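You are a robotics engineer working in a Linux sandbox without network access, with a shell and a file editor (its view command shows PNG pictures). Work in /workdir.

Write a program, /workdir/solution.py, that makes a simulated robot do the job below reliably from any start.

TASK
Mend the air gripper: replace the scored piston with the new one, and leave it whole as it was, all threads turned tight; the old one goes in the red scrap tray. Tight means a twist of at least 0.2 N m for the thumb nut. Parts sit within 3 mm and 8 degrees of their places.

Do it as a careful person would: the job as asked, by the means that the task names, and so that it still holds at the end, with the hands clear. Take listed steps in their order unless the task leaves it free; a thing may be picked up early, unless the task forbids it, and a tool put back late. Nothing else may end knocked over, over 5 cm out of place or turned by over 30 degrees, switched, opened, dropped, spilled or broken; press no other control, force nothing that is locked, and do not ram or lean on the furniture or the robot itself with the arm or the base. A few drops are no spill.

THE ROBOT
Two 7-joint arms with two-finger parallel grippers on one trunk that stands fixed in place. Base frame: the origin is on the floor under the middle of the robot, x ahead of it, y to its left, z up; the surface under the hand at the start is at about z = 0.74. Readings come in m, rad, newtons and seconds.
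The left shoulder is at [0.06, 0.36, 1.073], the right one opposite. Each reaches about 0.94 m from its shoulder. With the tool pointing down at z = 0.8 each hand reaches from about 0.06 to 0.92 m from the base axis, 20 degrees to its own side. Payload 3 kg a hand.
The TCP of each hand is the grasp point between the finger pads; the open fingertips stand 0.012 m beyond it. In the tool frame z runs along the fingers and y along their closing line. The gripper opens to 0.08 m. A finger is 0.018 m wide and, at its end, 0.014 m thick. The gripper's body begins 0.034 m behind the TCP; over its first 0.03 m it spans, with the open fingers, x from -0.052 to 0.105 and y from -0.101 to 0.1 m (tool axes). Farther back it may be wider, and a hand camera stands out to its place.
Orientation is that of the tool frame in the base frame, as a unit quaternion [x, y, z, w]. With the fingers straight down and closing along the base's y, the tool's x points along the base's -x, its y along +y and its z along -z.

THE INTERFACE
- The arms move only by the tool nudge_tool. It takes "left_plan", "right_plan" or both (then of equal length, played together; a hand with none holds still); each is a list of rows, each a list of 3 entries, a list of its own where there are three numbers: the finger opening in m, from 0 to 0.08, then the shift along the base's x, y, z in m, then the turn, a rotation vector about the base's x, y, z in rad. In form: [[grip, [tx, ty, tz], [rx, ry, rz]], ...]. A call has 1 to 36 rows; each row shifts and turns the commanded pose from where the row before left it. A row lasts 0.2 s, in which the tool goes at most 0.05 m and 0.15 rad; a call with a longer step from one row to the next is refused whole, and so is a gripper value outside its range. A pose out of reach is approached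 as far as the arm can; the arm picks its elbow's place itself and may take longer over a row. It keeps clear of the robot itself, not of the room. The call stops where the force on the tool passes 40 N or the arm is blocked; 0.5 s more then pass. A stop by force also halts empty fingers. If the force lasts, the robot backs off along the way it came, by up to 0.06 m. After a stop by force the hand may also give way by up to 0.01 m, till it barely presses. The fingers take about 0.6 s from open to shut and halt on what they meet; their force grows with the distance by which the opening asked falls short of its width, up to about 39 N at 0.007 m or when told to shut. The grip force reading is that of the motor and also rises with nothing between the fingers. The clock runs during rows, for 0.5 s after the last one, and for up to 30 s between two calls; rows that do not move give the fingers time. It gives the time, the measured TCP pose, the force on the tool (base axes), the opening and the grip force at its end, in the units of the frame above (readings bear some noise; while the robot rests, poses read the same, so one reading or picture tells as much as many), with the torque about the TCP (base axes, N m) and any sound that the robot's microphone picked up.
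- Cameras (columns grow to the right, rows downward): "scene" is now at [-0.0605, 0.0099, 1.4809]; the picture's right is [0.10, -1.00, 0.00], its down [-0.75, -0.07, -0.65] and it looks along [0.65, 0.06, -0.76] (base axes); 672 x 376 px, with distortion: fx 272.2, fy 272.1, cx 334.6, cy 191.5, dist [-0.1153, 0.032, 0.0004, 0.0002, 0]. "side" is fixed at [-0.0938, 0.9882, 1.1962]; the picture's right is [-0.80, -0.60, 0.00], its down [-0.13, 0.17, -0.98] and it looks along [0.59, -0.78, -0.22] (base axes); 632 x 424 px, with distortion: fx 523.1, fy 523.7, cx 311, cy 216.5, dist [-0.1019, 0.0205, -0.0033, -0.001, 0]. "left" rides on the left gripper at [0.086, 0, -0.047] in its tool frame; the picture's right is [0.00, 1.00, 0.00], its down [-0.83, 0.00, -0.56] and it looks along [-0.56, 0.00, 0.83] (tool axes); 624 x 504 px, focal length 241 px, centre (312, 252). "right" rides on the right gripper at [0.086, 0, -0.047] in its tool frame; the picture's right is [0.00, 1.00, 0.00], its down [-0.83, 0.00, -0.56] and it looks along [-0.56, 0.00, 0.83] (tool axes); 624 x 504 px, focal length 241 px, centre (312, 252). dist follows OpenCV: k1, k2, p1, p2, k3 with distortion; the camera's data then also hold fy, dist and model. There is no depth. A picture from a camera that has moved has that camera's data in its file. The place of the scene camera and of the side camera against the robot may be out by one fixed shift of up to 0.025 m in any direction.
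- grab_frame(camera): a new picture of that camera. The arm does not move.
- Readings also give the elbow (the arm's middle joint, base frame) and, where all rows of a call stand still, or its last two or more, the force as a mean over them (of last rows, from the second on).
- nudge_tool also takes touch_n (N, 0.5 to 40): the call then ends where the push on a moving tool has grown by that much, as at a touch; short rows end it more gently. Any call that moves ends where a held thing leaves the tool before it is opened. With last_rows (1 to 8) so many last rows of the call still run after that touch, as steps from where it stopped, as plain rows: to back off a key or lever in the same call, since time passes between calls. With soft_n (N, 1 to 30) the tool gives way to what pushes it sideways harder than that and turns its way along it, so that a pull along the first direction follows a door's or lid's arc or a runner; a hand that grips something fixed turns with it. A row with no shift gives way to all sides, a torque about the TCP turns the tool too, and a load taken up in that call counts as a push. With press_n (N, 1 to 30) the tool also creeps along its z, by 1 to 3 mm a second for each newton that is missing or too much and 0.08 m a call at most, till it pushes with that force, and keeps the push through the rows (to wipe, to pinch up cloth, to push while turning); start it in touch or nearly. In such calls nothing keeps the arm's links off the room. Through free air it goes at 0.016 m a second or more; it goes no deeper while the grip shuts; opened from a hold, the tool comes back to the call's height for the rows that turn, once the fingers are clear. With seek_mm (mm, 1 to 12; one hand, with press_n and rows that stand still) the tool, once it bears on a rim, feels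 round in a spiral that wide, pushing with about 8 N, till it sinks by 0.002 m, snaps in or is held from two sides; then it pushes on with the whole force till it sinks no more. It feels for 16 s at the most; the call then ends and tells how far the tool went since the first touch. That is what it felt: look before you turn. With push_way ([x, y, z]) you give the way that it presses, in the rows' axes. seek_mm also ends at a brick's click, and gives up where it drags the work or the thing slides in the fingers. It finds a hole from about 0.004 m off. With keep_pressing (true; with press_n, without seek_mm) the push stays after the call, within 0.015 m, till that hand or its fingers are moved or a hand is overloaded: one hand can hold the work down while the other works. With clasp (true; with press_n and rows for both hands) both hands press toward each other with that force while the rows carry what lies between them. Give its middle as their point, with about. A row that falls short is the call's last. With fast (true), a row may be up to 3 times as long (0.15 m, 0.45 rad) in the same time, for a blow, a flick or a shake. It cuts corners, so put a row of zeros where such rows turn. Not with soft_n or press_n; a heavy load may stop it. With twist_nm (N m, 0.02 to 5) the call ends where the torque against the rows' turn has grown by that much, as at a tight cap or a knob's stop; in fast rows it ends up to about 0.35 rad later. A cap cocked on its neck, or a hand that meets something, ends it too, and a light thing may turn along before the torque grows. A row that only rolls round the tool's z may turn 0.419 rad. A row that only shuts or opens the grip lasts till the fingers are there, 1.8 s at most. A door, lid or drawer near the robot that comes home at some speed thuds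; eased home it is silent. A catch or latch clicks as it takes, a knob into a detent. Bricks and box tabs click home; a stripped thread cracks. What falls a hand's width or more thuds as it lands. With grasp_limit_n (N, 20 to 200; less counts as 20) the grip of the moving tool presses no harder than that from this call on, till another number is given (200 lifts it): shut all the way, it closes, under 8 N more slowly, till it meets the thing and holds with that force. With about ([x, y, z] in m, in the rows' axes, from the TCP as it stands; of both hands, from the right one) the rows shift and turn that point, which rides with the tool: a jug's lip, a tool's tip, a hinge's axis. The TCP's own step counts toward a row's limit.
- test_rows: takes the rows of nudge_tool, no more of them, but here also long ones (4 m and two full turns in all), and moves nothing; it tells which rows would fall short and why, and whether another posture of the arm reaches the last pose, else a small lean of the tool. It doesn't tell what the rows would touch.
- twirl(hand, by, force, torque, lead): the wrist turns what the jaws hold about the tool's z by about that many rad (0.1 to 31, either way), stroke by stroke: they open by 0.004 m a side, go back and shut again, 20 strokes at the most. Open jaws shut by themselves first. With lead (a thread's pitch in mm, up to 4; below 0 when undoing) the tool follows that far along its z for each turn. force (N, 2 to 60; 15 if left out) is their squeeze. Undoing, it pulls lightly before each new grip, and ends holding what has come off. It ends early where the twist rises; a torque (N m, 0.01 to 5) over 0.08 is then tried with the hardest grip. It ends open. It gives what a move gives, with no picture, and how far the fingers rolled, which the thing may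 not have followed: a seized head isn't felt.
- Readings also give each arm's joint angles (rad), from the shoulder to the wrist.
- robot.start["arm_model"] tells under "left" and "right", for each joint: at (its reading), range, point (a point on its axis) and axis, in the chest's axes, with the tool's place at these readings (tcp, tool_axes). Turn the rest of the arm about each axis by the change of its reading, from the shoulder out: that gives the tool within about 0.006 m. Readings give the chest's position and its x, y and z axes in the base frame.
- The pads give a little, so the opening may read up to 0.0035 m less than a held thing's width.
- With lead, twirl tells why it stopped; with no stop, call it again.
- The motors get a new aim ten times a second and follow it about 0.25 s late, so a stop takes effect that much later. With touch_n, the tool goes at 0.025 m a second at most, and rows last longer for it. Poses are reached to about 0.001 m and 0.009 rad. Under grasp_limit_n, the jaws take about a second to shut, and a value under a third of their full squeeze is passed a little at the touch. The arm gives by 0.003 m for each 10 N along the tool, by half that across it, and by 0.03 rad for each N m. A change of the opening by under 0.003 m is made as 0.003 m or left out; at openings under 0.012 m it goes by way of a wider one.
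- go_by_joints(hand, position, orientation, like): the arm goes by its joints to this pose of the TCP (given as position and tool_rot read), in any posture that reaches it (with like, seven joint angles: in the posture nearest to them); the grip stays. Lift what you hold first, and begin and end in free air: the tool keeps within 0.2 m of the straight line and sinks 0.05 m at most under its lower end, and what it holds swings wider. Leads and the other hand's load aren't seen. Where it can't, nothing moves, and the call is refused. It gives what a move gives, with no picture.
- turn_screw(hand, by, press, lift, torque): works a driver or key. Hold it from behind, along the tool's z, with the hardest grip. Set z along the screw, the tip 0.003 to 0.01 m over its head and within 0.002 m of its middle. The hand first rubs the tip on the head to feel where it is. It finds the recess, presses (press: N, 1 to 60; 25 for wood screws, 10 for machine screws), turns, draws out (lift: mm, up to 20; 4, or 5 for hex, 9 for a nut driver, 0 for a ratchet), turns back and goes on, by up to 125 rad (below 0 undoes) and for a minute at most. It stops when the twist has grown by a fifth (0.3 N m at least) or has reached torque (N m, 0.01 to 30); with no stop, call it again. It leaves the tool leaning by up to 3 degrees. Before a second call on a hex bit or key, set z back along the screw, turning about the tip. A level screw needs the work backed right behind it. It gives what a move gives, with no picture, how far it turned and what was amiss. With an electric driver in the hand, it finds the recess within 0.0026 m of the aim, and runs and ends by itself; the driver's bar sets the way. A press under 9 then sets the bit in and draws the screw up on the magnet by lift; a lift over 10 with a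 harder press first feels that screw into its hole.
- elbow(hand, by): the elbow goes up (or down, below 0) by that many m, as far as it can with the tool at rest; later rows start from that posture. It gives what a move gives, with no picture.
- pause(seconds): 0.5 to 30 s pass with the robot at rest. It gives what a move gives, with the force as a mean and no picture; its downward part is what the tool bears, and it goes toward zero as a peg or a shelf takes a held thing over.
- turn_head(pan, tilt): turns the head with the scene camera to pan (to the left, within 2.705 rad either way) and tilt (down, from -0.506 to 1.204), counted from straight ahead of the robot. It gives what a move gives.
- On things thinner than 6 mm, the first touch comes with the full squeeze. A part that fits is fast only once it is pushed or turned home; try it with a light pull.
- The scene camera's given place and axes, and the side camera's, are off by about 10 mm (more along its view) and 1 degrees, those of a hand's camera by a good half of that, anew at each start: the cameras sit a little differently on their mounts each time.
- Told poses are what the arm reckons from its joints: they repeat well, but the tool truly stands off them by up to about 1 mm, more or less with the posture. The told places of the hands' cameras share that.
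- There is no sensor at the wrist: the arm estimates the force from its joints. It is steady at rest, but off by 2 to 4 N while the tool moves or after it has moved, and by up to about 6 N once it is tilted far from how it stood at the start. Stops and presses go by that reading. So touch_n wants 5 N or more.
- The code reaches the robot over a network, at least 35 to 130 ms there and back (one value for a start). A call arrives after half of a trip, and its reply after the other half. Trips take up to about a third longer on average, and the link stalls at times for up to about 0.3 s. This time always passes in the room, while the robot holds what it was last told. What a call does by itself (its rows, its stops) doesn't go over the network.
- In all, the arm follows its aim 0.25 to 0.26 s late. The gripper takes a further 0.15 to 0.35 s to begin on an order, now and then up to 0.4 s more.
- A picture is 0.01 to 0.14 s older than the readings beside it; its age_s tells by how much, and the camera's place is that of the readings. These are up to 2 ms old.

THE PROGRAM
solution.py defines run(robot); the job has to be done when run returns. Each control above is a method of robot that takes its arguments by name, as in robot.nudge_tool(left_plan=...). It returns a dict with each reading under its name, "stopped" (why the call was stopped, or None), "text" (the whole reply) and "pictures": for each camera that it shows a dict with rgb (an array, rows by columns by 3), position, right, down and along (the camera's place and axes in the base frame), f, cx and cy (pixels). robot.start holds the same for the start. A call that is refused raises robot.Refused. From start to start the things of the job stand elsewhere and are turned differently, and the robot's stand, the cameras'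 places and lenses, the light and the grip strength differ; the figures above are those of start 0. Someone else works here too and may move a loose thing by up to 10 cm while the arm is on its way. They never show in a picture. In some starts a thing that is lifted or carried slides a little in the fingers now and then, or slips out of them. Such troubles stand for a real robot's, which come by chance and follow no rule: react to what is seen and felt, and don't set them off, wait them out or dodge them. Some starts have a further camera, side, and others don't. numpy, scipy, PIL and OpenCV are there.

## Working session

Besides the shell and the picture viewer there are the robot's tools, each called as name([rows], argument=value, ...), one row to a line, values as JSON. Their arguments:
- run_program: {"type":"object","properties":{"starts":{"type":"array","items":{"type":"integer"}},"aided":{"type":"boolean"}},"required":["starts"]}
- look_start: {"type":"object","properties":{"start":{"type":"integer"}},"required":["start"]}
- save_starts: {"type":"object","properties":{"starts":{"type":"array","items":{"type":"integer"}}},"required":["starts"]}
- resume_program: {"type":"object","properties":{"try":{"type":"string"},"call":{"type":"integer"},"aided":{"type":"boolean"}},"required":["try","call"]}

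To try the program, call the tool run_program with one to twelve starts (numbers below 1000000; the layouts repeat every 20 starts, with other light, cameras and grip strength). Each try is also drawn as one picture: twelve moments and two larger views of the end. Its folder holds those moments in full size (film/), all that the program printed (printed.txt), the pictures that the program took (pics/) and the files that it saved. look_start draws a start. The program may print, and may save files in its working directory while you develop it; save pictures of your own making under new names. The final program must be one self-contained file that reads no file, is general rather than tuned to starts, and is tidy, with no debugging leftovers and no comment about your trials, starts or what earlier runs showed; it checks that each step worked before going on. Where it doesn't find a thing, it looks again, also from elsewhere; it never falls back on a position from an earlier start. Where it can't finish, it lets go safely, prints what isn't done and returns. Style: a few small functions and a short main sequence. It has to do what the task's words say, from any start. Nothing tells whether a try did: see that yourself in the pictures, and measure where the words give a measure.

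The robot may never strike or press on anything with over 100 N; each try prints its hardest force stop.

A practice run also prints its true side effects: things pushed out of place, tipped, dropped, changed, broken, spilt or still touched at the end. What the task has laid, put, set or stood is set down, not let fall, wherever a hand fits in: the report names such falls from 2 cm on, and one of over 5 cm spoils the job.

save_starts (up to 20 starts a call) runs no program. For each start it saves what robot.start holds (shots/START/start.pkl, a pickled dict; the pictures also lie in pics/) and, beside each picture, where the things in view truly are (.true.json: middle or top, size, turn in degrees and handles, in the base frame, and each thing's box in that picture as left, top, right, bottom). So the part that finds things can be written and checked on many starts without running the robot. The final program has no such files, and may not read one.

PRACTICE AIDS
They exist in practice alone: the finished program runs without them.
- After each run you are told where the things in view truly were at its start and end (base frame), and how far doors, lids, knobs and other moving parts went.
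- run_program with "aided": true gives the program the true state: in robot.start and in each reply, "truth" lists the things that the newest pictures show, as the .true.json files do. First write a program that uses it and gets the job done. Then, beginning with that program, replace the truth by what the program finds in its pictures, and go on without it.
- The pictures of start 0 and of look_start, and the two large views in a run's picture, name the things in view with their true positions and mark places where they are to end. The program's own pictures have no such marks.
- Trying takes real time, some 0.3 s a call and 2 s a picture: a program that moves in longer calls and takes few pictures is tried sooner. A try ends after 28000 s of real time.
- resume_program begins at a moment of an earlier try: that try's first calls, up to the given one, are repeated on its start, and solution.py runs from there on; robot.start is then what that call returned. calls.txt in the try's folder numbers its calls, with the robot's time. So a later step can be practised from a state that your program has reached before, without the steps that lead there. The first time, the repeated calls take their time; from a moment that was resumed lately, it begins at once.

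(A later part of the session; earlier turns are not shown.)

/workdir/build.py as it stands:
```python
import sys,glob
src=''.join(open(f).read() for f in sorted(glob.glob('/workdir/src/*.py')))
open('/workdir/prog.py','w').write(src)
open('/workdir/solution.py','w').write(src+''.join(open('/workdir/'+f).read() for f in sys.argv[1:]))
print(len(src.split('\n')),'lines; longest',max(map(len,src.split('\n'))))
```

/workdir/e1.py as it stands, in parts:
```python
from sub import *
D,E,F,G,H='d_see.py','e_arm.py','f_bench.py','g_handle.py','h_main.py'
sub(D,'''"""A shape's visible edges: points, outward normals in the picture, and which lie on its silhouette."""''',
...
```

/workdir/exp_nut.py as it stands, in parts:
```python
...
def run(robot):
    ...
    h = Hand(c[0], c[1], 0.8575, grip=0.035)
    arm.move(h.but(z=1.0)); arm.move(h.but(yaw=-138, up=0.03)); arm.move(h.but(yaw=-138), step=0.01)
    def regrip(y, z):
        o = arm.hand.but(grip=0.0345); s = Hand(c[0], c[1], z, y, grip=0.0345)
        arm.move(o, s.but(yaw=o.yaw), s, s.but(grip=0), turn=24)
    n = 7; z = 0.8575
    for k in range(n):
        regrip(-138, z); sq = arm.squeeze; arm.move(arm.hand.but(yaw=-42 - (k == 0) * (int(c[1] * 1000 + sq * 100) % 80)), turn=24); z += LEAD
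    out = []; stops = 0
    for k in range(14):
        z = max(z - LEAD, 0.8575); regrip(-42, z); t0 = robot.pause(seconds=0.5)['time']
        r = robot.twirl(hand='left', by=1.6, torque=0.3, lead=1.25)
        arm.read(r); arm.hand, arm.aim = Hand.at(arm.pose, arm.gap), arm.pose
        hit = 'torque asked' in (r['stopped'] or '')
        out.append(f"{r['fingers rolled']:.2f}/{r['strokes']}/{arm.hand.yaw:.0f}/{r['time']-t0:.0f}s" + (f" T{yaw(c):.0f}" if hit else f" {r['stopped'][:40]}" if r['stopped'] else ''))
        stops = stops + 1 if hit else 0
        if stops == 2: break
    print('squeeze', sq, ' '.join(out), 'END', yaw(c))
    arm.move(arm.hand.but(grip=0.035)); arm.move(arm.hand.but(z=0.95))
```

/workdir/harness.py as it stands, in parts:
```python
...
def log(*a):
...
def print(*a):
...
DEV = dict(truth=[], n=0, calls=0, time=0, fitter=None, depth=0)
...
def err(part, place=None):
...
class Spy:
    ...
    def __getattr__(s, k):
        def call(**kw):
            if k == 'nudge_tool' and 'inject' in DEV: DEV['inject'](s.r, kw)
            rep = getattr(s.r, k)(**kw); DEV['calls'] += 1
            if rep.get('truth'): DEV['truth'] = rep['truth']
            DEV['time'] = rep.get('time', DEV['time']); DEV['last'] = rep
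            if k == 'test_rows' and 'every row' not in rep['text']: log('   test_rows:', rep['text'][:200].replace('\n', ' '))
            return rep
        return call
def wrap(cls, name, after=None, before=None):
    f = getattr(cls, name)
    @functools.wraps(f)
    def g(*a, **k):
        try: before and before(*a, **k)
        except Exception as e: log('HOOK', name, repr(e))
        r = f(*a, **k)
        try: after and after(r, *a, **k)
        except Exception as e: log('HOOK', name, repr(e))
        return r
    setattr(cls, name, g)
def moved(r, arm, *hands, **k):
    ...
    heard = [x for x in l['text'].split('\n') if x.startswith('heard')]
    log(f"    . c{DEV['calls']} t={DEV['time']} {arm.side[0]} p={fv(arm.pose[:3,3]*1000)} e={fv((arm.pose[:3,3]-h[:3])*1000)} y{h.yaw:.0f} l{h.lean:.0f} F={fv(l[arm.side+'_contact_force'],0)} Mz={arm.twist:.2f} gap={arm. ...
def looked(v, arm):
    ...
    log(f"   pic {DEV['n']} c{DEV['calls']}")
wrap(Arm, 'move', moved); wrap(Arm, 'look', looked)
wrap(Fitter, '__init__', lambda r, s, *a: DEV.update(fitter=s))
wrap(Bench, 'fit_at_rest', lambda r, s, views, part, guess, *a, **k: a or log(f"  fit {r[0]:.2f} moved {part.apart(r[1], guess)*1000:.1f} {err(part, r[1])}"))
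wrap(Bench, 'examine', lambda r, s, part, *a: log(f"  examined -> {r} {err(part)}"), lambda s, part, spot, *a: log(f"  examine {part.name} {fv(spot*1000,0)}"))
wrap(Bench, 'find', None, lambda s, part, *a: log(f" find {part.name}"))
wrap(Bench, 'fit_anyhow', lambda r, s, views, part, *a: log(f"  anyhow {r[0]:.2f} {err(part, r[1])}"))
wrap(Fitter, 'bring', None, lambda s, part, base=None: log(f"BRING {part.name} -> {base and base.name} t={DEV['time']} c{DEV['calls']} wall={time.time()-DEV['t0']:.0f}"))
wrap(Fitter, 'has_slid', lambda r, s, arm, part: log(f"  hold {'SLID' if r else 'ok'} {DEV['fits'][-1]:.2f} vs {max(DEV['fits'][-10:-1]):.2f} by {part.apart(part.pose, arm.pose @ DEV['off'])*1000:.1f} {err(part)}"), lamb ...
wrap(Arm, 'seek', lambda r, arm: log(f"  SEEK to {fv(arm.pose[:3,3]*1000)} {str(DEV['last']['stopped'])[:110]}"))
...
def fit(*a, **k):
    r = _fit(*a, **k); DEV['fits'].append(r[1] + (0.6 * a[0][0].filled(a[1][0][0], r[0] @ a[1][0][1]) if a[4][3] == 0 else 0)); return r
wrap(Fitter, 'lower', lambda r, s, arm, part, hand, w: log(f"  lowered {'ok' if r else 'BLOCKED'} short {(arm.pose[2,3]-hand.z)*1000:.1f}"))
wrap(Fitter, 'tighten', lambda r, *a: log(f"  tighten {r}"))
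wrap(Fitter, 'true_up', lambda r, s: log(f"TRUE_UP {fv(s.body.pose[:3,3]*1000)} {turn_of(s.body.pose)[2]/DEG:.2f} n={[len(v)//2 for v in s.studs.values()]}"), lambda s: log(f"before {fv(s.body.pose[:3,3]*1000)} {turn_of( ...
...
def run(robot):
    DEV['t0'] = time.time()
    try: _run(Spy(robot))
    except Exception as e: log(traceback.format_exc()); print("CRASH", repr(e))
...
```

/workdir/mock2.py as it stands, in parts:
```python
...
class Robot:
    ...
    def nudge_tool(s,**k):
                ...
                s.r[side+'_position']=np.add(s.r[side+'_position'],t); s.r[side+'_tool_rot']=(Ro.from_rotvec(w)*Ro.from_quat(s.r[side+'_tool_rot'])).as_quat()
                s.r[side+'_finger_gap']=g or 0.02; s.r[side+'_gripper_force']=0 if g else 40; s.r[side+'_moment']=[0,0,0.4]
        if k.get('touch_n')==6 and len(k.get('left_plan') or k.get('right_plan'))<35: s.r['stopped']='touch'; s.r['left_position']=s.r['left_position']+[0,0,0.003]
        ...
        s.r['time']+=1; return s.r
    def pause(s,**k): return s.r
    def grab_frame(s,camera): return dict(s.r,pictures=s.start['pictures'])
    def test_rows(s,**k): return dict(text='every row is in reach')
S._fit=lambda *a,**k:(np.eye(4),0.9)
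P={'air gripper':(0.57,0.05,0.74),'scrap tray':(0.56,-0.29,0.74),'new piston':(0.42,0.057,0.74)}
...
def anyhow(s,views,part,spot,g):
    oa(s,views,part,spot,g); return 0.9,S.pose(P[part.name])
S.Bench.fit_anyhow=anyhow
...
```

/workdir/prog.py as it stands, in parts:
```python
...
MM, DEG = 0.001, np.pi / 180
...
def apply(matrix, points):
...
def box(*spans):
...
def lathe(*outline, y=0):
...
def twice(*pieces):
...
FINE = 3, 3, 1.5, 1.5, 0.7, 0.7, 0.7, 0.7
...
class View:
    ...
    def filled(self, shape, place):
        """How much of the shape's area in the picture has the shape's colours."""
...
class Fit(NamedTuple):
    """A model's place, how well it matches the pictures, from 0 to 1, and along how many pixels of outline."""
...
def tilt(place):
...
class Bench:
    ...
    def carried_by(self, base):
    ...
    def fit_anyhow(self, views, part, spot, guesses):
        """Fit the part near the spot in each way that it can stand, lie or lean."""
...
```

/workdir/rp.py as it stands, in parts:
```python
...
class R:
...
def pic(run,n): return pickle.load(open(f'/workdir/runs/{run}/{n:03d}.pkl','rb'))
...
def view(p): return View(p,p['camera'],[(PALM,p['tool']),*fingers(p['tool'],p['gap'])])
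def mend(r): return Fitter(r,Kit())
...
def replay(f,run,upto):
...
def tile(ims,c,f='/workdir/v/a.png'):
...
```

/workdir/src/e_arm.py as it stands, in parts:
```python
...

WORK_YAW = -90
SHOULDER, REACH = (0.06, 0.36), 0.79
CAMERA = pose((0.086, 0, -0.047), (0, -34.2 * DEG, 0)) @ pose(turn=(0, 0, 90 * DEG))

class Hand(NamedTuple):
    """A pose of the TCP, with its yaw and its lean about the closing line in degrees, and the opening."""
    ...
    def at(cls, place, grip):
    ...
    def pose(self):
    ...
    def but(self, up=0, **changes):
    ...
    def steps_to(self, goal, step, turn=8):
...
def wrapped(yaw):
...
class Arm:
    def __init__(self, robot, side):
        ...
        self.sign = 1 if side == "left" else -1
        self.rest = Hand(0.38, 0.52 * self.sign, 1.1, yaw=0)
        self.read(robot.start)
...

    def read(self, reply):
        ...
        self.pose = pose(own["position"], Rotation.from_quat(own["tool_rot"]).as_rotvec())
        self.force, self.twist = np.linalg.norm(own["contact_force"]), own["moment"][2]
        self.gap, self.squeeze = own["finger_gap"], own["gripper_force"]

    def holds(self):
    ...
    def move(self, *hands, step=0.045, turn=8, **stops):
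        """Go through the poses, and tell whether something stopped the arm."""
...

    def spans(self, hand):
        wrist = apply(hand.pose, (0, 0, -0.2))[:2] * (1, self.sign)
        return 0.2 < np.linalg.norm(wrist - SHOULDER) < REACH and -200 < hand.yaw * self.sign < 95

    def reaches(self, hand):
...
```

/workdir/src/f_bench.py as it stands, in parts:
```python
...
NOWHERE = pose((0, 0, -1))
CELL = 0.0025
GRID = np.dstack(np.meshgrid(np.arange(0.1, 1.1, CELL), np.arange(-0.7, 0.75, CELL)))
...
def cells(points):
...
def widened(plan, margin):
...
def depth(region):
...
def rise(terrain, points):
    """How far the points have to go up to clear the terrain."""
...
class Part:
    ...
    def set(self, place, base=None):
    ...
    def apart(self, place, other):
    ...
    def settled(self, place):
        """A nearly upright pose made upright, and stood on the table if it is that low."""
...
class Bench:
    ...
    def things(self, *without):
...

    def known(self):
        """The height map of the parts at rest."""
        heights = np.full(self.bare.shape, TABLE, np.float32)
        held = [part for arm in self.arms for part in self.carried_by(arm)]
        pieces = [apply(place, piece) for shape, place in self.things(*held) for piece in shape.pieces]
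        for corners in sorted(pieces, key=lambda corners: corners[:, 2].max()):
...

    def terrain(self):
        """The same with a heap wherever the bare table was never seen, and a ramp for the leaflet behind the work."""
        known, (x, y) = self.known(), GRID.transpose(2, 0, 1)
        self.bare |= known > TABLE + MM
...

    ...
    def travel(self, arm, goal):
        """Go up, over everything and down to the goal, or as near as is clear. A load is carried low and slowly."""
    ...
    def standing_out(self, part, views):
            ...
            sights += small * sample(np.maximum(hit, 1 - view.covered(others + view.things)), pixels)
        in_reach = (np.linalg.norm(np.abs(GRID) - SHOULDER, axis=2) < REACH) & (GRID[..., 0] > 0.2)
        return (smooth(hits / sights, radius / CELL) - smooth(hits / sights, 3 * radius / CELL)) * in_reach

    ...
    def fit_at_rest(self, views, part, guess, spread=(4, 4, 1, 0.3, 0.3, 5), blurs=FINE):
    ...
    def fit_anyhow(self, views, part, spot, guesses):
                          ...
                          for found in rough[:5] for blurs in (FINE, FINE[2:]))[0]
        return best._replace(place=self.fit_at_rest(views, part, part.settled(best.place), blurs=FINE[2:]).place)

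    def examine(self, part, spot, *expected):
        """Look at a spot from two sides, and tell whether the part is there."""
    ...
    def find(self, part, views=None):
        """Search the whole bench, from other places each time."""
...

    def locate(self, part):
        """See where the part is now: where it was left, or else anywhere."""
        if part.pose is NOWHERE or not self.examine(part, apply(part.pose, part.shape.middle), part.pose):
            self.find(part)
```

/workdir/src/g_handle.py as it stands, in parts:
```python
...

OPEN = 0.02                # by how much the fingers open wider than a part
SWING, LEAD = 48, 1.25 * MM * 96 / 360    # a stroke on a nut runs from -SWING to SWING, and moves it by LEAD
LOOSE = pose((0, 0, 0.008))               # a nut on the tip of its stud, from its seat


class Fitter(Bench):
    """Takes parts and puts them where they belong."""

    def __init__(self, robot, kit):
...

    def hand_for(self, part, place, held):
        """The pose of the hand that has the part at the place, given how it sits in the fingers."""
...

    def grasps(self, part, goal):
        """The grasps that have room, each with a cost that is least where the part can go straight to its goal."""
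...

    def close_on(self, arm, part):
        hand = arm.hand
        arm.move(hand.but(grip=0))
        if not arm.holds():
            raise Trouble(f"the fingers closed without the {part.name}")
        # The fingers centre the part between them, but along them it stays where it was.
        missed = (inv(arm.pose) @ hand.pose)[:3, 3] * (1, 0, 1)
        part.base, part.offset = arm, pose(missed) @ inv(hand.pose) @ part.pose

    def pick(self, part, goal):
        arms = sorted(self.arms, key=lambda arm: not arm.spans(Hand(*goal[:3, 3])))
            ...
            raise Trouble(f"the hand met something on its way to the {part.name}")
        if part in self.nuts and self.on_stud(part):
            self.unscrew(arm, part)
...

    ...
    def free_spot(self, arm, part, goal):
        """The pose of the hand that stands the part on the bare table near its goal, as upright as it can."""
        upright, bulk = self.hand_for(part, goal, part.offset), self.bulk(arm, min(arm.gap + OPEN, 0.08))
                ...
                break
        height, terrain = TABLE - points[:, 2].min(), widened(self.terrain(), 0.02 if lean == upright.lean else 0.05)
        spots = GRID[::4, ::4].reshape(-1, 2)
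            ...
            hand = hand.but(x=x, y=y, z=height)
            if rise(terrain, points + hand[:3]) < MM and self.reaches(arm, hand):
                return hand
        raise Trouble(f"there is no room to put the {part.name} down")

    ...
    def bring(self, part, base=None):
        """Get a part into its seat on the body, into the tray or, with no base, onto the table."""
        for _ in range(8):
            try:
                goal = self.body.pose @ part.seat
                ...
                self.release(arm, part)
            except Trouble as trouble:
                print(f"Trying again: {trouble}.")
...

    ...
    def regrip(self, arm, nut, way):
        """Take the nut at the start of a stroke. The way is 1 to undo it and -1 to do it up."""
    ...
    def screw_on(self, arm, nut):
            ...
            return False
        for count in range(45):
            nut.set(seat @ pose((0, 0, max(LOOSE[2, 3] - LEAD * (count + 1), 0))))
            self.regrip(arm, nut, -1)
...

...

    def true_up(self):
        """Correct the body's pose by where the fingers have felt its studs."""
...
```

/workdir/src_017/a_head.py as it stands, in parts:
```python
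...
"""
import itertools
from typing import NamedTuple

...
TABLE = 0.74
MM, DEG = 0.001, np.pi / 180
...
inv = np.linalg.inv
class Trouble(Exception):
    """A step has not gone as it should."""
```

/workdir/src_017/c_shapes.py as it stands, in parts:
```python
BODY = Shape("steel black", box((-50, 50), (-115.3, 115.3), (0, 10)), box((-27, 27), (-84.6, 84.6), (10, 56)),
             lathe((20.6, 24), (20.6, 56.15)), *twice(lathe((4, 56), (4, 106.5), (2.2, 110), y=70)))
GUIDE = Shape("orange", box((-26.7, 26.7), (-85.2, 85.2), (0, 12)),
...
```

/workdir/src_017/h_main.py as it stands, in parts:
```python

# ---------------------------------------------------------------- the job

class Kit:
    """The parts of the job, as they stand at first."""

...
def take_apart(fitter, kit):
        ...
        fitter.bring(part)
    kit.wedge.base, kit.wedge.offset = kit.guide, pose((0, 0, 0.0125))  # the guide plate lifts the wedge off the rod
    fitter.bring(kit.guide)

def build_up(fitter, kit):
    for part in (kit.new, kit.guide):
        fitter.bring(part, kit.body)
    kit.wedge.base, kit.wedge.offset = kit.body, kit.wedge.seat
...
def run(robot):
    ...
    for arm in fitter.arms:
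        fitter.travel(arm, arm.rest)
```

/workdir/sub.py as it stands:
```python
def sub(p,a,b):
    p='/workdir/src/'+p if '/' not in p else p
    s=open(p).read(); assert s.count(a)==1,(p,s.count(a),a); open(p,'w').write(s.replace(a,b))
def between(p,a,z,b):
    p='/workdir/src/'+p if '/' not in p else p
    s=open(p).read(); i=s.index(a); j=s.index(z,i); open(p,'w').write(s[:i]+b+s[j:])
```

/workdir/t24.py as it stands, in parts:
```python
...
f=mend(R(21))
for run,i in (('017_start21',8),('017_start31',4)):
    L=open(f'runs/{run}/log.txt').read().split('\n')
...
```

```bash
cd /workdir; timeout 60 python3 - <<'E'
from sub import *
# reach
sub('e_arm.py','SHOULDER, REACH = (0.06, 0.36), 0.79','SHOULDER, NEAR, FAR = (0.06, 0.36), 0.32, 0.79  # the wrist has to keep between these distances from the shoulder')
sub('e_arm.py','Hand(0.38, 0.52 * self.sign','Hand(0.42, 0.52 * self.sign')
sub('e_arm.py','''    def spans(self, hand):
''','''    def spans(self, hand, spare=0):
''')
sub('e_arm.py','return 0.2 < np.linalg.norm(wrist - SHOULDER) < REACH and','return NEAR + spare < np.linalg.norm(wrist - SHOULDER) < FAR and')
sub('f_bench.py','axis=2) < REACH) &','axis=2) < FAR) &')
sub('g_handle.py','if rise(terrain, points + hand[:3]) < MM and self.reaches(arm, hand):','if arm.spans(hand, 0.06) and rise(terrain, points + hand[:3]) < MM and self.reaches(arm, hand):')
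# twirl
sub('e_arm.py','''    def spans(self''','''    def twirl(self):
        """Do up what the fingers hold by a quarter turn, and tell whether it has stood up to the torque."""
        reply = self.robot.twirl(hand=self.side, by=1.6, force=60, torque=TIGHT, lead=PITCH / MM)
        self.read(reply)
        self.hand, self.aim = Hand.at(self.pose, self.gap), self.pose
        return "torque asked" in (reply["stopped"] or "")

    def spans(self''')
sub('e_arm.py','WORK_YAW = -90\n','WORK_YAW = -90\nPITCH, TIGHT = 1.25 * MM, 0.3  # the studs\' thread, and the torque for their nuts in N m\n')
sub('e_arm.py','''self.force, self.twist = np.linalg.norm(own["contact_force"]), own["moment"][2]
        self.gap, self.squeeze = own["finger_gap"], own["gripper_force"]''','''self.force = np.linalg.norm(own["contact_force"])
        self.gap, self.squeeze = own["finger_gap"], own["gripper_force"]''')
between('g_handle.py','OPEN = 0.02','\n\nclass Fitter','''OPEN = 0.02                         # by how much the fingers open wider than a part
SWING, LEAD = 48, PITCH * 96 / 360  # a stroke on a nut runs from -SWING to SWING, and moves it by LEAD
LOOSE = pose((0, 0, 0.008))         # a nut on the tip of its stud, from its seat
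''')
between('g_handle.py','        for count in range(45):\n            nut.set(seat @','    def true_up','''        stops = 0
        for count in range(1, 45):
            height = max(LOOSE[2, 3] - LEAD * count, 0)
            nut.set(seat @ pose((0, 0, height)))
            self.regrip(arm, nut, -1)
            if height > 5 * LEAD:
                arm.move(arm.hand.but(yaw=arm.hand.yaw - 2 * SWING, up=-LEAD), turn=24, twist_nm=0.4)
                continue
            stops = stops + 1 if arm.twirl() else 0
            if stops == 2:
                self.tight.add(nut)
                nut.set(seat)
                return True
        raise Trouble(f"the {nut.name} does not get tight")

''')
# width check
between('g_handle.py','    def close_on','        # The fingers centre','''    def close_on(self, arm, part):
        hand = arm.hand
        x, y, z = apply(inv(hand.pose) @ part.pose, part.shape.bulk).T
        between = y[(np.abs(x) < 0.009) & (z < 0.01)]
        arm.move(hand.but(grip=0))
        if not arm.holds() or abs(between.max(initial=0) - between.min(initial=0) - arm.gap) > 0.01:
            raise Trouble(f"the fingers have not closed on the {part.name}")
''')
# terrain without
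sub('f_bench.py','''    def known(self):
''','''    def known(self, *without):
''')
sub('f_bench.py','self.things(*held) for','self.things(*held, *without) for')
sub('f_bench.py','def terrain(self):','def terrain(self, *without):')
sub('f_bench.py','known, (x, y) = self.known(), GRID','known, (x, y) = self.known(*without), GRID')
between('f_bench.py','    def locate','NOTHING','') if False else None
s=open('src/f_bench.py').read(); i=s.index('    def locate')
open('src/f_bench.py','w').write(s[:i]+'''    def locate(self, part):
        """See where the part is now: where it was left, or else anywhere. If it has moved far, look again there."""
        for _ in range(2):
            spot = apply(part.pose, part.shape.middle)
            if part.pose is NOWHERE or not self.examine(part, spot, part.pose):
                self.find(part)
            if np.linalg.norm((apply(part.pose, part.shape.middle) - spot)[:2]) < 0.03:
                return
''')
sub('f_bench.py','''        return best._replace(place=self.fit_at_rest(views, part, part.settled(best.place), blurs=FINE[2:]).place)''','''        return best._replace(place=self.fit_at_rest(views, part, part.settled(best.place), blurs=FINE[2:]).place)''')
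# push
between('g_handle.py','    def pick(self','        if part in self.nuts and self.on_stud','''    def pushes(self, part):
        """The pushes with shut fingers that have room, each with a cost that is least where it ends in the open."""
        terrain, beside = widened(self.terrain(), CELL), self.terrain(part)
        room, bulk = depth(beside < TABLE + 0.03).clip(0, 0.13), self.bulk(self.arms[0], 0)
        points, middle = apply(part.pose, part.shape.bulk), apply(part.pose, part.shape.middle)
        points[:, 2] += max(rise(beside, points), 0) + 0.003
        for angle, yaw, lean in box(np.radians(range(0, 360, 30)), (0, -90, -180), (0, 25, -25, 45)):
            shifts = np.arange(0, 0.12, 0.005)[:, None] * (np.cos(angle), np.sin(angle), 0)
            own = apply(Hand(0, 0, 0, yaw, lean).pose, bulk)
            starts = middle - shifts - (0, 0, own[:, 2].min() + 0.002)
            for start in itertools.islice((start for start in starts if rise(terrain, own + start) < MM), 1):
                moving = np.vstack([own + start, points])
                for shift in itertools.takewhile(lambda shift: rise(beside, moving + shift) < MM, shifts[3:]):
                    cost = abs(lean) / 5000 + np.linalg.norm(shift) / 20 - room[tuple(cells(middle + shift)[::-1])]
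                    yield cost, Hand(*start, yaw, lean, 0.002), Hand(*start + shift, yaw, lean, 0.002)

    def approach(self, part, arms, choices):
        """Take a hand down to the cheapest choice that is in reach. Gives its arm and the choice, or two Nones."""
        for (_, *hands), arm in box(sorted(choices), arms):
            if arm.spans(hands[-1]) and self.reaches(arm, hands[0]):
                self.travel(arm, hands[0])
                arm.move(hands[0], step=0.01, touch_n=10)
                if arm.pose[2, 3] > hands[0].z + 0.003:
                    raise Trouble(f"the hand met something on its way to the {part.name}")
                return arm, hands
        return None, None

    def push_clear(self, part):
        arm, hands = self.approach(part, self.arms, self.pushes(part))
        if arm:
            arm.move(hands[1], step=0.005, touch_n=15)
            shift = arm.pose[:3, 3] - hands[0][:3]
            part.set(pose(shift) @ part.pose)
            arm.move(arm.hand.steps_to(hands[0], 0.01)[0])

    def pick(self, part, goal):
        arms = sorted(self.arms, key=lambda arm: not arm.spans(Hand(*goal[:3, 3])))
        arm, _ = self.approach(part, arms, self.grasps(part, goal))
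        if not arm:
            self.push_clear(part)
            raise Trouble(f"there was no room to grasp the {part.name}")
''')
sub('g_handle.py','for _ in range(8):\n            try:','for _ in range(12):\n            try:')
# main
between('h_main.py','    kit.wedge.base, kit.wedge.offset = kit.guide','\n\ndef build_up','''    kit.wedge.set(kit.guide.pose @ RIDING, kit.guide)
    fitter.bring(kit.guide)
    fitter.locate(kit.wedge)
    if kit.wedge.apart(kit.wedge.pose, kit.guide.pose @ RIDING) < 0.005:
        kit.wedge.set(kit.guide.pose @ RIDING, kit.guide)
    else:
        fitter.bring(kit.wedge)
''')
sub('h_main.py','''class Kit:''','''RIDING = pose((0, 0, 0.0125))  # the wedge in the guide plate, which lifts it off the rod and lays it back on


class Kit:''')
sub('h_main.py','''# ---------------------------------------------------------------- the job

''','''# ---------------------------------------------------------------- the job

''')
sub('h_main.py','''    except Trouble as trouble:''','''    except (Trouble, robot.Refused) as trouble:''')
sub('h_main.py','''        fitter.travel(arm, arm.rest)''','''        with contextlib.suppress(Trouble):
            fitter.travel(arm, arm.rest)''')
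sub('a_head.py','import itertools\n','import contextlib\nimport itertools\n')
sub('c_shapes.py','''*twice(lathe((4, 56), (4, 106.5), (2.2, 110), y=70)))''','''*twice(lathe((4, 56), (4, 106.5), (2.2, 110), y=70)),
             box((-42, -27), (30, 40), (25, 35)), box((-42, -27), (-40, -30), (25, 35)))''')
# harness
H='/workdir/harness.py'
sub(H,"Mz={arm.twist:.2f} gap={arm.gap*1000:.1f}","gap={arm.gap*1000:.1f} sq={arm.squeeze:.0f}")
sub(H,'''f"  fit {r[0]:.2f} moved {part.apart(r[1], guess)*1000:.1f} {err(part, r[1])}"''','''f"  fit {r.match:.2f} moved {part.apart(r.place, guess)*1000:.1f} {err(part, r.place)}"''')
sub(H,'''lambda r, s, views, part, guess, *a, **k: a or log''','''lambda r, s, views, part, guess, *a, **k: a or k or log''')
sub(H,'''f"  anyhow {r[0]:.2f} {err(part, r[1])}"''','''f"  anyhow {r.match:.2f} {err(part, r.place)}"''')
sub(H,'''{DEV['fits'][-1]:.2f} vs {max(DEV['fits'][-10:-1]):.2f}''','''{DEV['fits'][-10]:.2f} vs {max(DEV['fits'][-9:]):.2f}''')
sub(H,'''DEV['fits'].append(r[1] + (0.6 * a[0][0].filled(a[1][0][0], r[0] @ a[1][0][1]) if a[4][3] == 0 else 0)); return r''','''DEV['fits'].append(r.match + (0.6 * a[0][0].filled(a[1][0][0], r.place) if a[4][3] == 0 else 0)); return r''')
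sub(H,'''wrap(Fitter, 'tighten', lambda r, *a: log(f"  tighten {r}"))''','''wrap(Arm, 'twirl', lambda r, arm: log(f"  twirl {r} rolled {DEV['last'].get('fingers rolled')} yaw {arm.hand.yaw:.0f} t={DEV['time']} {str(DEV['last']['stopped'])[:60]}"))
wrap(Fitter, 'push_clear', lambda r, s, part: log(f"  PUSHED {err(part)}"))''')
E
sed -n 1,12p src/h_main.py
```

```text
# ---------------------------------------------------------------- the job

RIDING = pose((0, 0, 0.0125))  # the wedge in the guide plate, which lifts it off the rod and lays it back on


class Kit:
    """The parts of the job, as they stand at first."""

    def __init__(self):
        self.body, self.tray = Part("air gripper", BODY), Part("scrap tray", TRAY)
```

```bash
cd /workdir; timeout 60 python3 - <<'E'
from sub import *
H='/workdir/harness.py'
sub(H,'''            if k == 'nudge_tool' and 'inject' in DEV: DEV['inject'](s.r, kw)
            rep = getattr(s.r, k)(**kw); DEV['calls'] += 1''','''            rep = k == 'nudge_tool' and DEV.get('drop') and inject(s.r, kw) or getattr(s.r, k)(**kw); DEV['calls'] += 1''')
sub(H,'''def wrap(cls''','''DROP = 0
def inject(robot, kw):
    if DEV['drop'] == 'across' and 'touch_n' in kw: return None
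    DEV['drop'] = None; key = [k for k in kw if k.endswith('_plan')][0]; rows = kw[key]; gap = DEV['last'][key[:-4] + 'finger_gap']
    k = int(DEV['rng'].integers(len(rows)))
    rows = rows[:k] + [[min(gap + 0.008, 0.08), t, w] for g, t, w in rows[k:k + 3]]
    log(f"INJECT at row {k} of {len(kw[key])} {'lift' if 'touch_n' in kw else 'across'}")
    robot.nudge_tool(**dict(kw, **{key: rows})); DEV['calls'] += 2
    robot.nudge_tool(**{key: [[rows[-1][0], [0, 0, 0], [0, 0, 0]]] * 2})
    return dict(robot.nudge_tool(**{key: [[0, [0, 0, 0], [0, 0, 0]]]}), stopped='injected')
def arm_drop(s, arm, goal):
    if s.carried_by(arm) and DEV['rng'].random() < DROP: DEV['drop'] = 'lift' if DEV['rng'].random() < 0.2 else 'across'
def wrap(cls''')
sub(H,"wrap(Arm, 'move', moved);","wrap(Bench, 'travel', lambda *a: DEV.update(drop=None), arm_drop)\nwrap(Arm, 'move', moved);")
sub(H,"    DEV['t0'] = time.time()\n","    DEV['t0'] = time.time(); DEV['rng'] = np.random.default_rng(int(robot.start['pictures']['left']['rgb'].sum()))\n")
open('/workdir/drops.py','w').write('DROP = 0.22\n')
M='/workdir/mock2.py'
sub(M,"S._fit=lambda *a,**k:(np.eye(4),0.9)","S._fit=lambda views,items,*a,**k:S.Fit(items[0][1],0.9,100)")
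sub(M,"return 0.9,S.pose(P[part.name])","return S.Fit(S.pose(P[part.name]),0.9,100)")
sub(M,"    def pause(","    def twirl(s,**k): return dict(s.r,stopped='rose to the torque asked for')\n    def pause(")
sub(M,"s.r[side+'_finger_gap']=g or 0.02;","s.r[side+'_finger_gap']=g or (s.r[side+'_finger_gap']-0.02 if s.r[side+'_gripper_force']==0 else s.r[side+'_finger_gap']);")
E
python3 build.py harness.py; time timeout 500 python3 mock2.py; grep -v '^    \. \|^   pic' /tmp/mk/log.txt | grep -v 'fit \|examine' | cut -c1-150 | head -90
```

```text
928 lines; longest 119
 find air gripper
  anyhow 0.90 air gripper at [303 -85 834] h0 t0
 find scrap tray
  anyhow 0.90 scrap tray at [753 -443 758] h0 t0
 find new piston
  anyhow 0.90 new piston at [568 190 770] h0 t0
BRING thumb nut -> None t=12.0 c39 wall=1
  hold ok 1.44 vs 1.44 by 0.0 thumb nut at [560 210 761] h48 t0
  lowered ok short -7.0
BRING thumb nut -> None t=24.0 c67 wall=1
  hold ok 1.44 vs 1.44 by 0.0 thumb nut at [470 -90 761] h48 t0
  lowered ok short -7.0
before [570.0 50.0 740.0] 0.00
TRUE_UP [570.0 50.0 740.0] 0.00 n=[1, 1]
BRING cover plate -> None t=36.0 c95 wall=2
  hold ok 1.44 vs 1.44 by 0.0 cover plate at [470 184 754] h-0 t0
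  lowered ok short -7.0
BRING jaw -> None t=47.0 c122 wall=2
  hold ok 1.44 vs 1.44 by 0.0 jaw at [420 -4 789] h-0 t0
  lowered ok short -7.0
BRING jaw -> None t=58.0 c149 wall=3
  hold ok 1.44 vs 1.44 by 0.0 jaw at [420 -66 789] h180 t0
  lowered ok short -7.0
BRING guide plate -> None t=69.0 c176 wall=3
  hold ok 1.44 vs 1.44 by 0.0 guide plate at [290 50 767] h-0 t0
  lowered ok short -7.0
BRING scored piston -> scrap tray t=82.0 c211 wall=4
  hold ok 1.44 vs 1.44 by 0.0 scored piston at [560 -290 784] h-0 t0
  lowered ok short -10.0
BRING new piston -> air gripper t=100.0 c257 wall=5
  hold ok 1.44 vs 1.44 by 0.0 new piston at [570 50 836] h-0 t0
  lowered ok short 0.1
BRING guide plate -> air gripper t=112.0 c285 wall=5
  hold ok 1.44 vs 1.44 by 0.0 guide plate at [570 50 877] h-0 t0
  lowered ok short 0.0
BRING wedge -> air gripper t=124.0 c313 wall=5
BRING jaw -> air gripper t=126.0 c321 wall=5
  hold ok 1.44 vs 1.44 by 0.0 jaw at [570 20 879] h180 t0
  lowered ok short 0.0
BRING jaw -> air gripper t=137.0 c348 wall=6
  hold ok 1.44 vs 1.44 by 0.0 jaw at [570 80 879] h-0 t0
  lowered ok short 0.0
BRING cover plate -> air gripper t=148.0 c375 wall=6
  hold ok 1.44 vs 1.44 by 0.0 cover plate at [570 50 900] h-0 t0
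  lowered ok short 0.0
BRING thumb nut -> air gripper t=160.0 c403 wall=6
  hold ok 1.44 vs 1.44 by 0.0 thumb nut at [570 -20 871] h-0 t0
  lowered ok short 0.0
  twirl True rolled None yaw -42 t=209.0 rose to the torque asked for
  twirl True rolled None yaw -42 t=210.0 rose to the torque asked for
BRING thumb nut -> air gripper t=213.0 c474 wall=7
  hold ok 1.44 vs 1.44 by 0.0 thumb nut at [570 120 871] h0 t0
  lowered ok short 0.0
  twirl True rolled None yaw -42 t=262.0 rose to the torque asked for
  twirl True rolled None yaw -42 t=263.0 rose to the torque asked for
END 268.0 calls 547 wall 7 cpu 8
real	0m7.630s
user	0m7.458s
sys	0m0.548s
```

```bash
cd /workdir; sed -n 286,300p runs/017_start28/log.txt | cut -c1-170; sed -n 286,300p runs/017_start29/log.txt | cut -c1-170; sed -n 474,486p runs/017_start26/log.txt | cut -c1-170
```

```text
    . c297 t=509.4 l p=[569.3 -24.2 891.5] e=[-0.2 -0.3 -0.5] y-90 l0 F=[1 1 -0] Mz=0.07 gap=23.9  
    . c298 t=511.0 l p=[507.2 -25.9 891.5] e=[87.2 4.1 89.5] y-90 l-0 F=[2 -1 2] Mz=0.20 gap=0.0 ['heard: thud'] STOP stopped in row 5 (left hand): the held thing left th
PRINT Trying again: the left hand was stopped on its way, or has lost its load.
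    . c299 t=512.4 l p=[506.9 -26.0 891.1] e=[-0.3 -0.1 -0.4] y-90 l0 F=[-0 0 1] Mz=0.22 gap=20.1  
  examine jaw [507 -32 879]
    . c301 t=516.2 l p=[507.3 -32.6 975.0] e=[-0.1 -0.7 0.5] y0 l0 F=[-1 0 2] Mz=0.00 gap=79.8  
   pic 32 c303
    . c305 t=520.8 l p=[507.2 -31.9 974.1] e=[-0.2 0.0 -0.4] y-90 l0 F=[-2 -1 1] Mz=0.04 gap=79.8  
   pic 33 c307
  fit 0.25 moved 7.9 jaw at [515 -33 879] h180 t0 ERR [44.2 -52.4 119.5] true y-79.0 t91
  fit 0.61 moved 0.0 jaw at [471 20 760] h11 t91 ERR [0.5 0.6 0.6] true y-79.0 t91
  anyhow 0.62 jaw at [471 20 760] h11 t91 ERR [0.5 0.6 0.6] true y-79.0 t91
  examined -> True jaw at [471 20 760] h11 t91 ERR [0.5 0.6 0.6] true y-79.0 t91
PRINT Trying again: there is no room to grasp the jaw.
  examine jaw [471 20 759]
    . c297 t=527.9 l p=[569.6 24.8 891.7] e=[-0.5 -0.3 -0.3] y-89 l0 F=[0 -1 -4] Mz=-0.07 gap=23.8  
    . c298 t=529.9 l p=[474.8 -16.0 830.5] e=[54.8 24.0 28.5] y-90 l-0 F=[-1 -1 -1] Mz=-0.14 gap=0.0 ['heard: thud'] STOP stopped in row 7 (left hand): the held thing lef
PRINT Trying again: the left hand was stopped on its way, or has lost its load.
    . c299 t=531.4 l p=[474.7 -16.0 830.7] e=[-0.1 0.0 0.2] y-90 l0 F=[-1 -1 -1] Mz=-0.12 gap=20.2  
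  examine jaw [475 -22 817]
    . c301 t=535.2 l p=[474.5 -22.1 913.1] e=[-0.4 -0.1 -0.4] y0 l0 F=[-1 -1 0] Mz=0.01 gap=79.6  
   pic 32 c303
    . c305 t=540.1 l p=[475.7 -21.6 913.8] e=[0.8 0.4 0.3] y-90 l0 F=[-1 -2 -0] Mz=-0.09 gap=79.6  
   pic 33 c307
  fit 0.16 moved 5.1 jaw at [477 -27 818] h-174 t0 ERR [56.5 -42.7 38.6] true y90.0 t0
  fit 0.72 moved 0.2 jaw at [495 49 762] h-163 t92 ERR [0.0 -1.3 2.8] true y107.0 t91
  anyhow 0.75 jaw at [495 49 762] h-163 t92 ERR [0.0 -1.3 2.8] true y107.0 t91
  examined -> True jaw at [495 49 762] h-163 t92 ERR [0.0 -1.3 2.8] true y107.0 t91
PRINT Trying again: there is no room to grasp the jaw.
  examine jaw [495 49 762]
  examined -> True guide plate at [620 -49 811] h1 t0 ERR [-0.2 0.9 -1.8] true y-89.0 t0
BRING wedge -> air gripper t=862.8 c495 wall=1806
  examine wedge [620 -50 820]
    . c497 t=867.2 l p=[619.7 -49.0 901.1] e=[-0.7 0.5 -0.6] y0 l0 F=[-0 0 3] Mz=0.21 gap=79.9  
   pic 67 c499
    . c501 t=871.9 l p=[620.4 -49.8 901.6] e=[-0.0 -0.3 -0.1] y-90 l0 F=[-1 -1 4] Mz=0.04 gap=79.9  
   pic 68 c503
  fit 0.40 moved 12.2 wedge at [619 -37 819] h1 t0 ERR [0.2 -25.4 2.1] true y-89.0 t0
  fit 0.86 moved 0.1 wedge at [619 -2 815] h-179 t178 ERR [0.5 9.5 -1.6] true y-89.0 t0
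  anyhow 0.85 wedge at [619 -2 815] h-179 t178 ERR [0.5 9.5 -1.6] true y-89.0 t0
  examined -> True wedge at [619 -2 815] h-179 t178 ERR [0.5 9.5 -1.6] true y-89.0 t0
PRINT Trying again: there is no room to grasp the wedge.
  examine wedge [619 -2 815]
```

```bash
cd /workdir; cat > t26.py <<'E'
from rp import *
for run in ('017_start28','017_start29'):
    f=mend(R(0)); replay(f,run,35); part=min(f.parts[6:8],key=lambda p:p.pose[2,3]+(tilt(p.pose)<45))
    t=time.time(); P=sorted(f.pushes(part)); print(run,len(P),'%.1fs'%(time.time()-t),apply(part.pose,part.shape.middle)*1000,f.body.pose[:3,3]*1000)
    for c,a,b in P[:5]: print('  %.3f'%c,np.array(a)*[1000,1000,1000,1,1,1],np.array(b[:3])*1000,f.arms[0].spans(a),f.arms[0].spans(b))
    im=cv2.applyColorMap(np.uint8(((f.terrain()-TABLE)/0.12).clip(0,1)**0.5*255),cv2.COLORMAP_JET)
    for c,a,b in P[:1]: cv2.arrowedLine(im,tuple(map(int,cells(np.array(a[:3])))),tuple(map(int,cells(np.array(b[:3])))),(255,255,255))
    globals().setdefault('ims',[]).append(cv2.resize(im[120:460,30:330],None,fx=2,fy=2,interpolation=0))
tile(ims,2)
for run,a,k in (('017_start26',67,5),('017_start21',76,8)):
    for rep in range(3):
        f=mend(R(0)); replay(f,run,a+1); part=f.parts[k]; p=pic(run,a+1); V=[view(pic(run,n)) for n in (a,a+1)]
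        t=time.time(); r=f.fit_anyhow(V,part,apply(part.pose,part.shape.middle),(part.pose,)); print(run,'%.2f'%r.match,r.length,err(p,part,r.place),tilt(r.place),'%.1fs'%(time.time()-t))
E
timeout 400 python3 t26.py
```

```text
017_start28 272 0.8s [471.5   19.57 759.49] [570.05  -0.17 740.  ]
  -0.062 [471.5  -40.43 770.39   0.     0.     0.  ] [471.5   14.57 770.39] True True
  -0.061 [ 471.5    79.57  772.82 -180.     25.      0.  ] [471.5  -35.43 772.82] True True
  -0.061 [471.5   79.57 773.77   0.   -25.     0.  ] [471.5  -35.43 773.77] True True
  -0.060 [ 471.5    79.57  772.82 -180.     25.      0.  ] [471.5  -30.43 772.82] True True
  -0.060 [471.5   79.57 773.77   0.   -25.     0.  ] [471.5  -30.43 773.77] True True
017_start29 0 0.9s [495.03  48.7  761.71] [570.05  49.85 740.  ]
017_start26 0.72 563.357553639737 (array([ 0.96,  0.68, -2.7 ]), 0) 0.11084402491474754 2.5s
017_start26 0.72 562.0099886649439 (array([ 0.84,  0.61, -2.6 ]), 0) 0.1807276177323199 2.4s
017_start26 0.71 572.6748123408711 (array([ 0.83,  0.35, -2.33]), 0) 0.021677127624618323 2.5s
017_start21 0.75 2376.9658525986533 (array([-0.85, -0.49,  4.15]), 0) 7.621548476819349 3.7s
017_start21 0.85 2376.986482361866 (array([-0.43,  0.14, -1.02]), 0) 0.14361784513975265 3.9s
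017_start21 0.78 2335.9733306959706 (array([-0.77, -0.17,  2.11]), 0) 3.9094133361084644 3.8s
```

View /workdir/v/a.png

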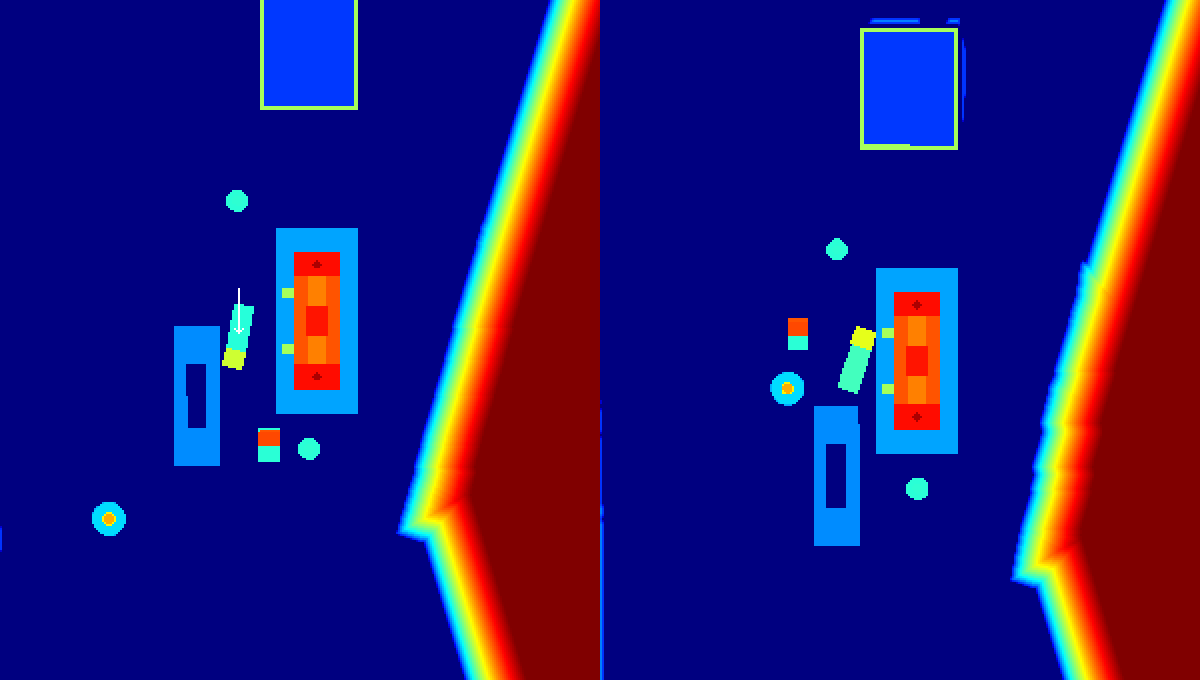

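```bash
cd /workdir; timeout 60 python3 - <<'E'
from sub import *
between('g_handle.py','    def grasps(self','    def close_on','''    def grasps(self, part, place, terrain):
        """The poses in which the open hand has room to take the part at the place."""
        opening, lying, point = min(part.width + OPEN, 0.08), 25 < tilt(place) < 155, apply(place, part.grip)
        first, bulk = np.arctan2(*place[1::-1, 2 if lying else 1]) / DEG, self.bulk(self.arms[0], opening)
        for turn, lean in box(range(0, 360, 180 if lying or part.turns < 3 else 15), (0, 12, -12, 25, -25, 38, 50)):
            hand = Hand(*point, wrapped(first + turn), lean, opening)
            hand = hand.but(up=max(0, rise(terrain, apply(hand.pose, bulk))))
            if hand.z < max(point[2], apply(place, part.shape.middle)[2]) + 0.008:
                yield hand

''')
between('g_handle.py','    def pushes(self','        if part in self.nuts and self.on_stud','''    def pushes(self, part):
        """The pushes with shut fingers that have room: how many grasps each makes possible, its start and its end."""
        terrain, beside, bulk = widened(self.terrain(), CELL), self.terrain(part), self.bulk(self.arms[0], 0)
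        points, middle = apply(part.pose, part.shape.bulk), apply(part.pose, part.shape.middle)
        points[:, 2] += max(rise(beside, points), 0) + 0.003
        for angle, length in box(np.radians(range(0, 360, 30)), (0.04, 0.08, 0.12)):
            way = np.array([np.cos(angle), np.sin(angle), 0])
            gain = len(list(self.grasps(part, pose(way * length) @ part.pose, beside))) + length
            for yaw, lean in box((0, -90, -180), (0, 25, -25, 45)):
                own = apply(Hand(0, 0, 0, yaw, lean).pose, bulk)
                starts = middle - np.outer(np.arange(0, 0.08, 0.005), way) - (0, 0, own[:, 2].min() + 0.002)
                start = next((start for start in starts if rise(terrain, own + start) < MM), middle)
                moving = np.vstack([own + start, points])
                if start is not middle and all(rise(beside, moving + way * s) < MM for s in np.linspace(0, length, 15)):
                    yield gain - abs(lean) / 50, *(Hand(*start + way * s, yaw, lean, 0.002) for s in (0, length))

    def approach(self, arm, hand):
        self.travel(arm, hand)
        arm.move(hand, step=0.01, touch_n=10)
        if arm.pose[2, 3] > hand.z + 0.003:
            raise Trouble(f"the {arm.side} hand has met something on its way down")

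    def push_clear(self, part):
        for (_, start, end), arm in box(sorted(self.pushes(part), reverse=True), self.arms):
            if arm.spans(end) and self.reaches(arm, start):
                self.approach(arm, start)
                arm.move(end, step=0.005, touch_n=15)
                part.set(pose(arm.pose[:3, 3] - start[:3]) @ part.pose)
                arm.move(arm.hand.steps_to(start, 0.01)[0])
                return

    def pick(self, part, goal):
        """Take the part, if possible so that it can go straight to its goal. Gives the arm."""
        def cost(hand):
            end = self.hand_for(part, goal, inv(hand.pose) @ part.pose)
            return abs(end.lean) + abs(end.yaw - WORK_YAW) / 10 + abs(hand.yaw - WORK_YAW) / 20 + hand.z / MM

        arms = sorted(self.arms, key=lambda arm: not arm.spans(Hand(*goal[:3, 3])))
        choices = box(sorted(self.grasps(part, part.pose, self.terrain()), key=cost), arms)
        hand, arm = next(((hand, arm) for hand, arm in choices if self.reaches(arm, hand)), (None, None))
        if not arm:
            self.push_clear(part)
            raise Trouble(f"there was no room to grasp the {part.name}")
        self.approach(arm, hand)
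''')
between('g_handle.py','        height, terrain = TABLE - points','        raise Trouble(f"there is no room to put','''        height, terrain = TABLE - points[:, 2].min(), widened(self.terrain(), 0.05)
        spots = GRID[::4, ::4][GRID[::4, ::4, 0] < self.body.pose[0, 3]]
        distances = np.linalg.norm(spots + (hand.pose @ part.offset - goal)[:2, 3], axis=1)
        for x, y in spots[np.argsort(distances + (distances < 0.2))]:
            hand = hand.but(x=x, y=y, z=height)
            if rise(terrain, points + hand[:3]) < MM and self.arms[0].spans(hand, 0.06) and self.reaches(arm, hand):
                return hand
''')
sub('g_handle.py','on the bare table near its goal, as upright as it can.','on the open table, a span from its goal, as upright as it can.')
sub('e_arm.py','- SHOULDER) < FAR and','- SHOULDER) < FAR - spare and')
E
python3 build.py harness.py
cat > t27.py <<'E'
from rp import *
import json
# lay-out of the parked parts in each layout, from the survey of a real run
ims=[]
for run in sys.argv[1:]:
    f=mend(R(0)); p=pic(run,9); replay(f,run,9); arm=f.arms[0]; arm.reaches=lambda h:True; f.arms[1].hand=f.arms[1].rest
    P=f.parts; out=[]
    for part in (P[9],P[10],P[8],P[6],P[7],P[4]):
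        goal=f.body.pose@part.seat; part.set(goal)
        if part is P[4]: P[5].set(goal@RIDING,part)
        h=Hand(*apply(goal,part.grip),-90,0,0); arm.pose=h.pose; arm.gap=part.width; part.set(goal,arm)
        t=time.time(); s=f.free_spot(arm,part,goal); arm.pose=s.pose; part.set(part.settled(part.pose)); out.append('%.2f'%np.linalg.norm((part.pose-goal)[:2,3]))
    print(run,out)
    im=cv2.applyColorMap(np.uint8(((f.terrain()-TABLE)/0.12).clip(0,1)**0.5*255),cv2.COLORMAP_JET)
    ims.append(im[80:560,20:330].transpose(1,0,2)[::-1,::-1].copy())
tile(ims,3)
E
timeout 500 python3 t27.py 017_start{20..31}
```

```text
926 lines; longest 120
017_start20 ['0.20', '0.20', '0.25', '0.21', '0.29', '0.39']
017_start21 ['0.20', '0.20', '0.24', '0.20', '0.20', '0.36']
017_start22 ['0.20', '0.20', '0.20', '0.22', '0.20', '0.37']
017_start23 ['0.20', '0.20', '0.20', '0.22', '0.27', '0.39']
017_start24 ['0.20', '0.20', '0.26', '0.20', '0.22', '0.35']
017_start25 ['0.20', '0.20', '0.24', '0.20', '0.24', '0.34']
017_start26 ['0.20', '0.20', '0.25', '0.20', '0.25', '0.38']
017_start27 ['0.20', '0.20', '0.20', '0.20', '0.27', '0.35']
017_start28 ['0.20', '0.20', '0.24', '0.21', '0.20', '0.36']
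017_start29 ['0.20', '0.20', '0.23', '0.20', '0.20', '0.36']
017_start30 ['0.20', '0.20', '0.27', '0.20', '0.22', '0.39']
017_start31 ['0.20', '0.20', '0.28', '0.20', '0.24', '0.35']
```

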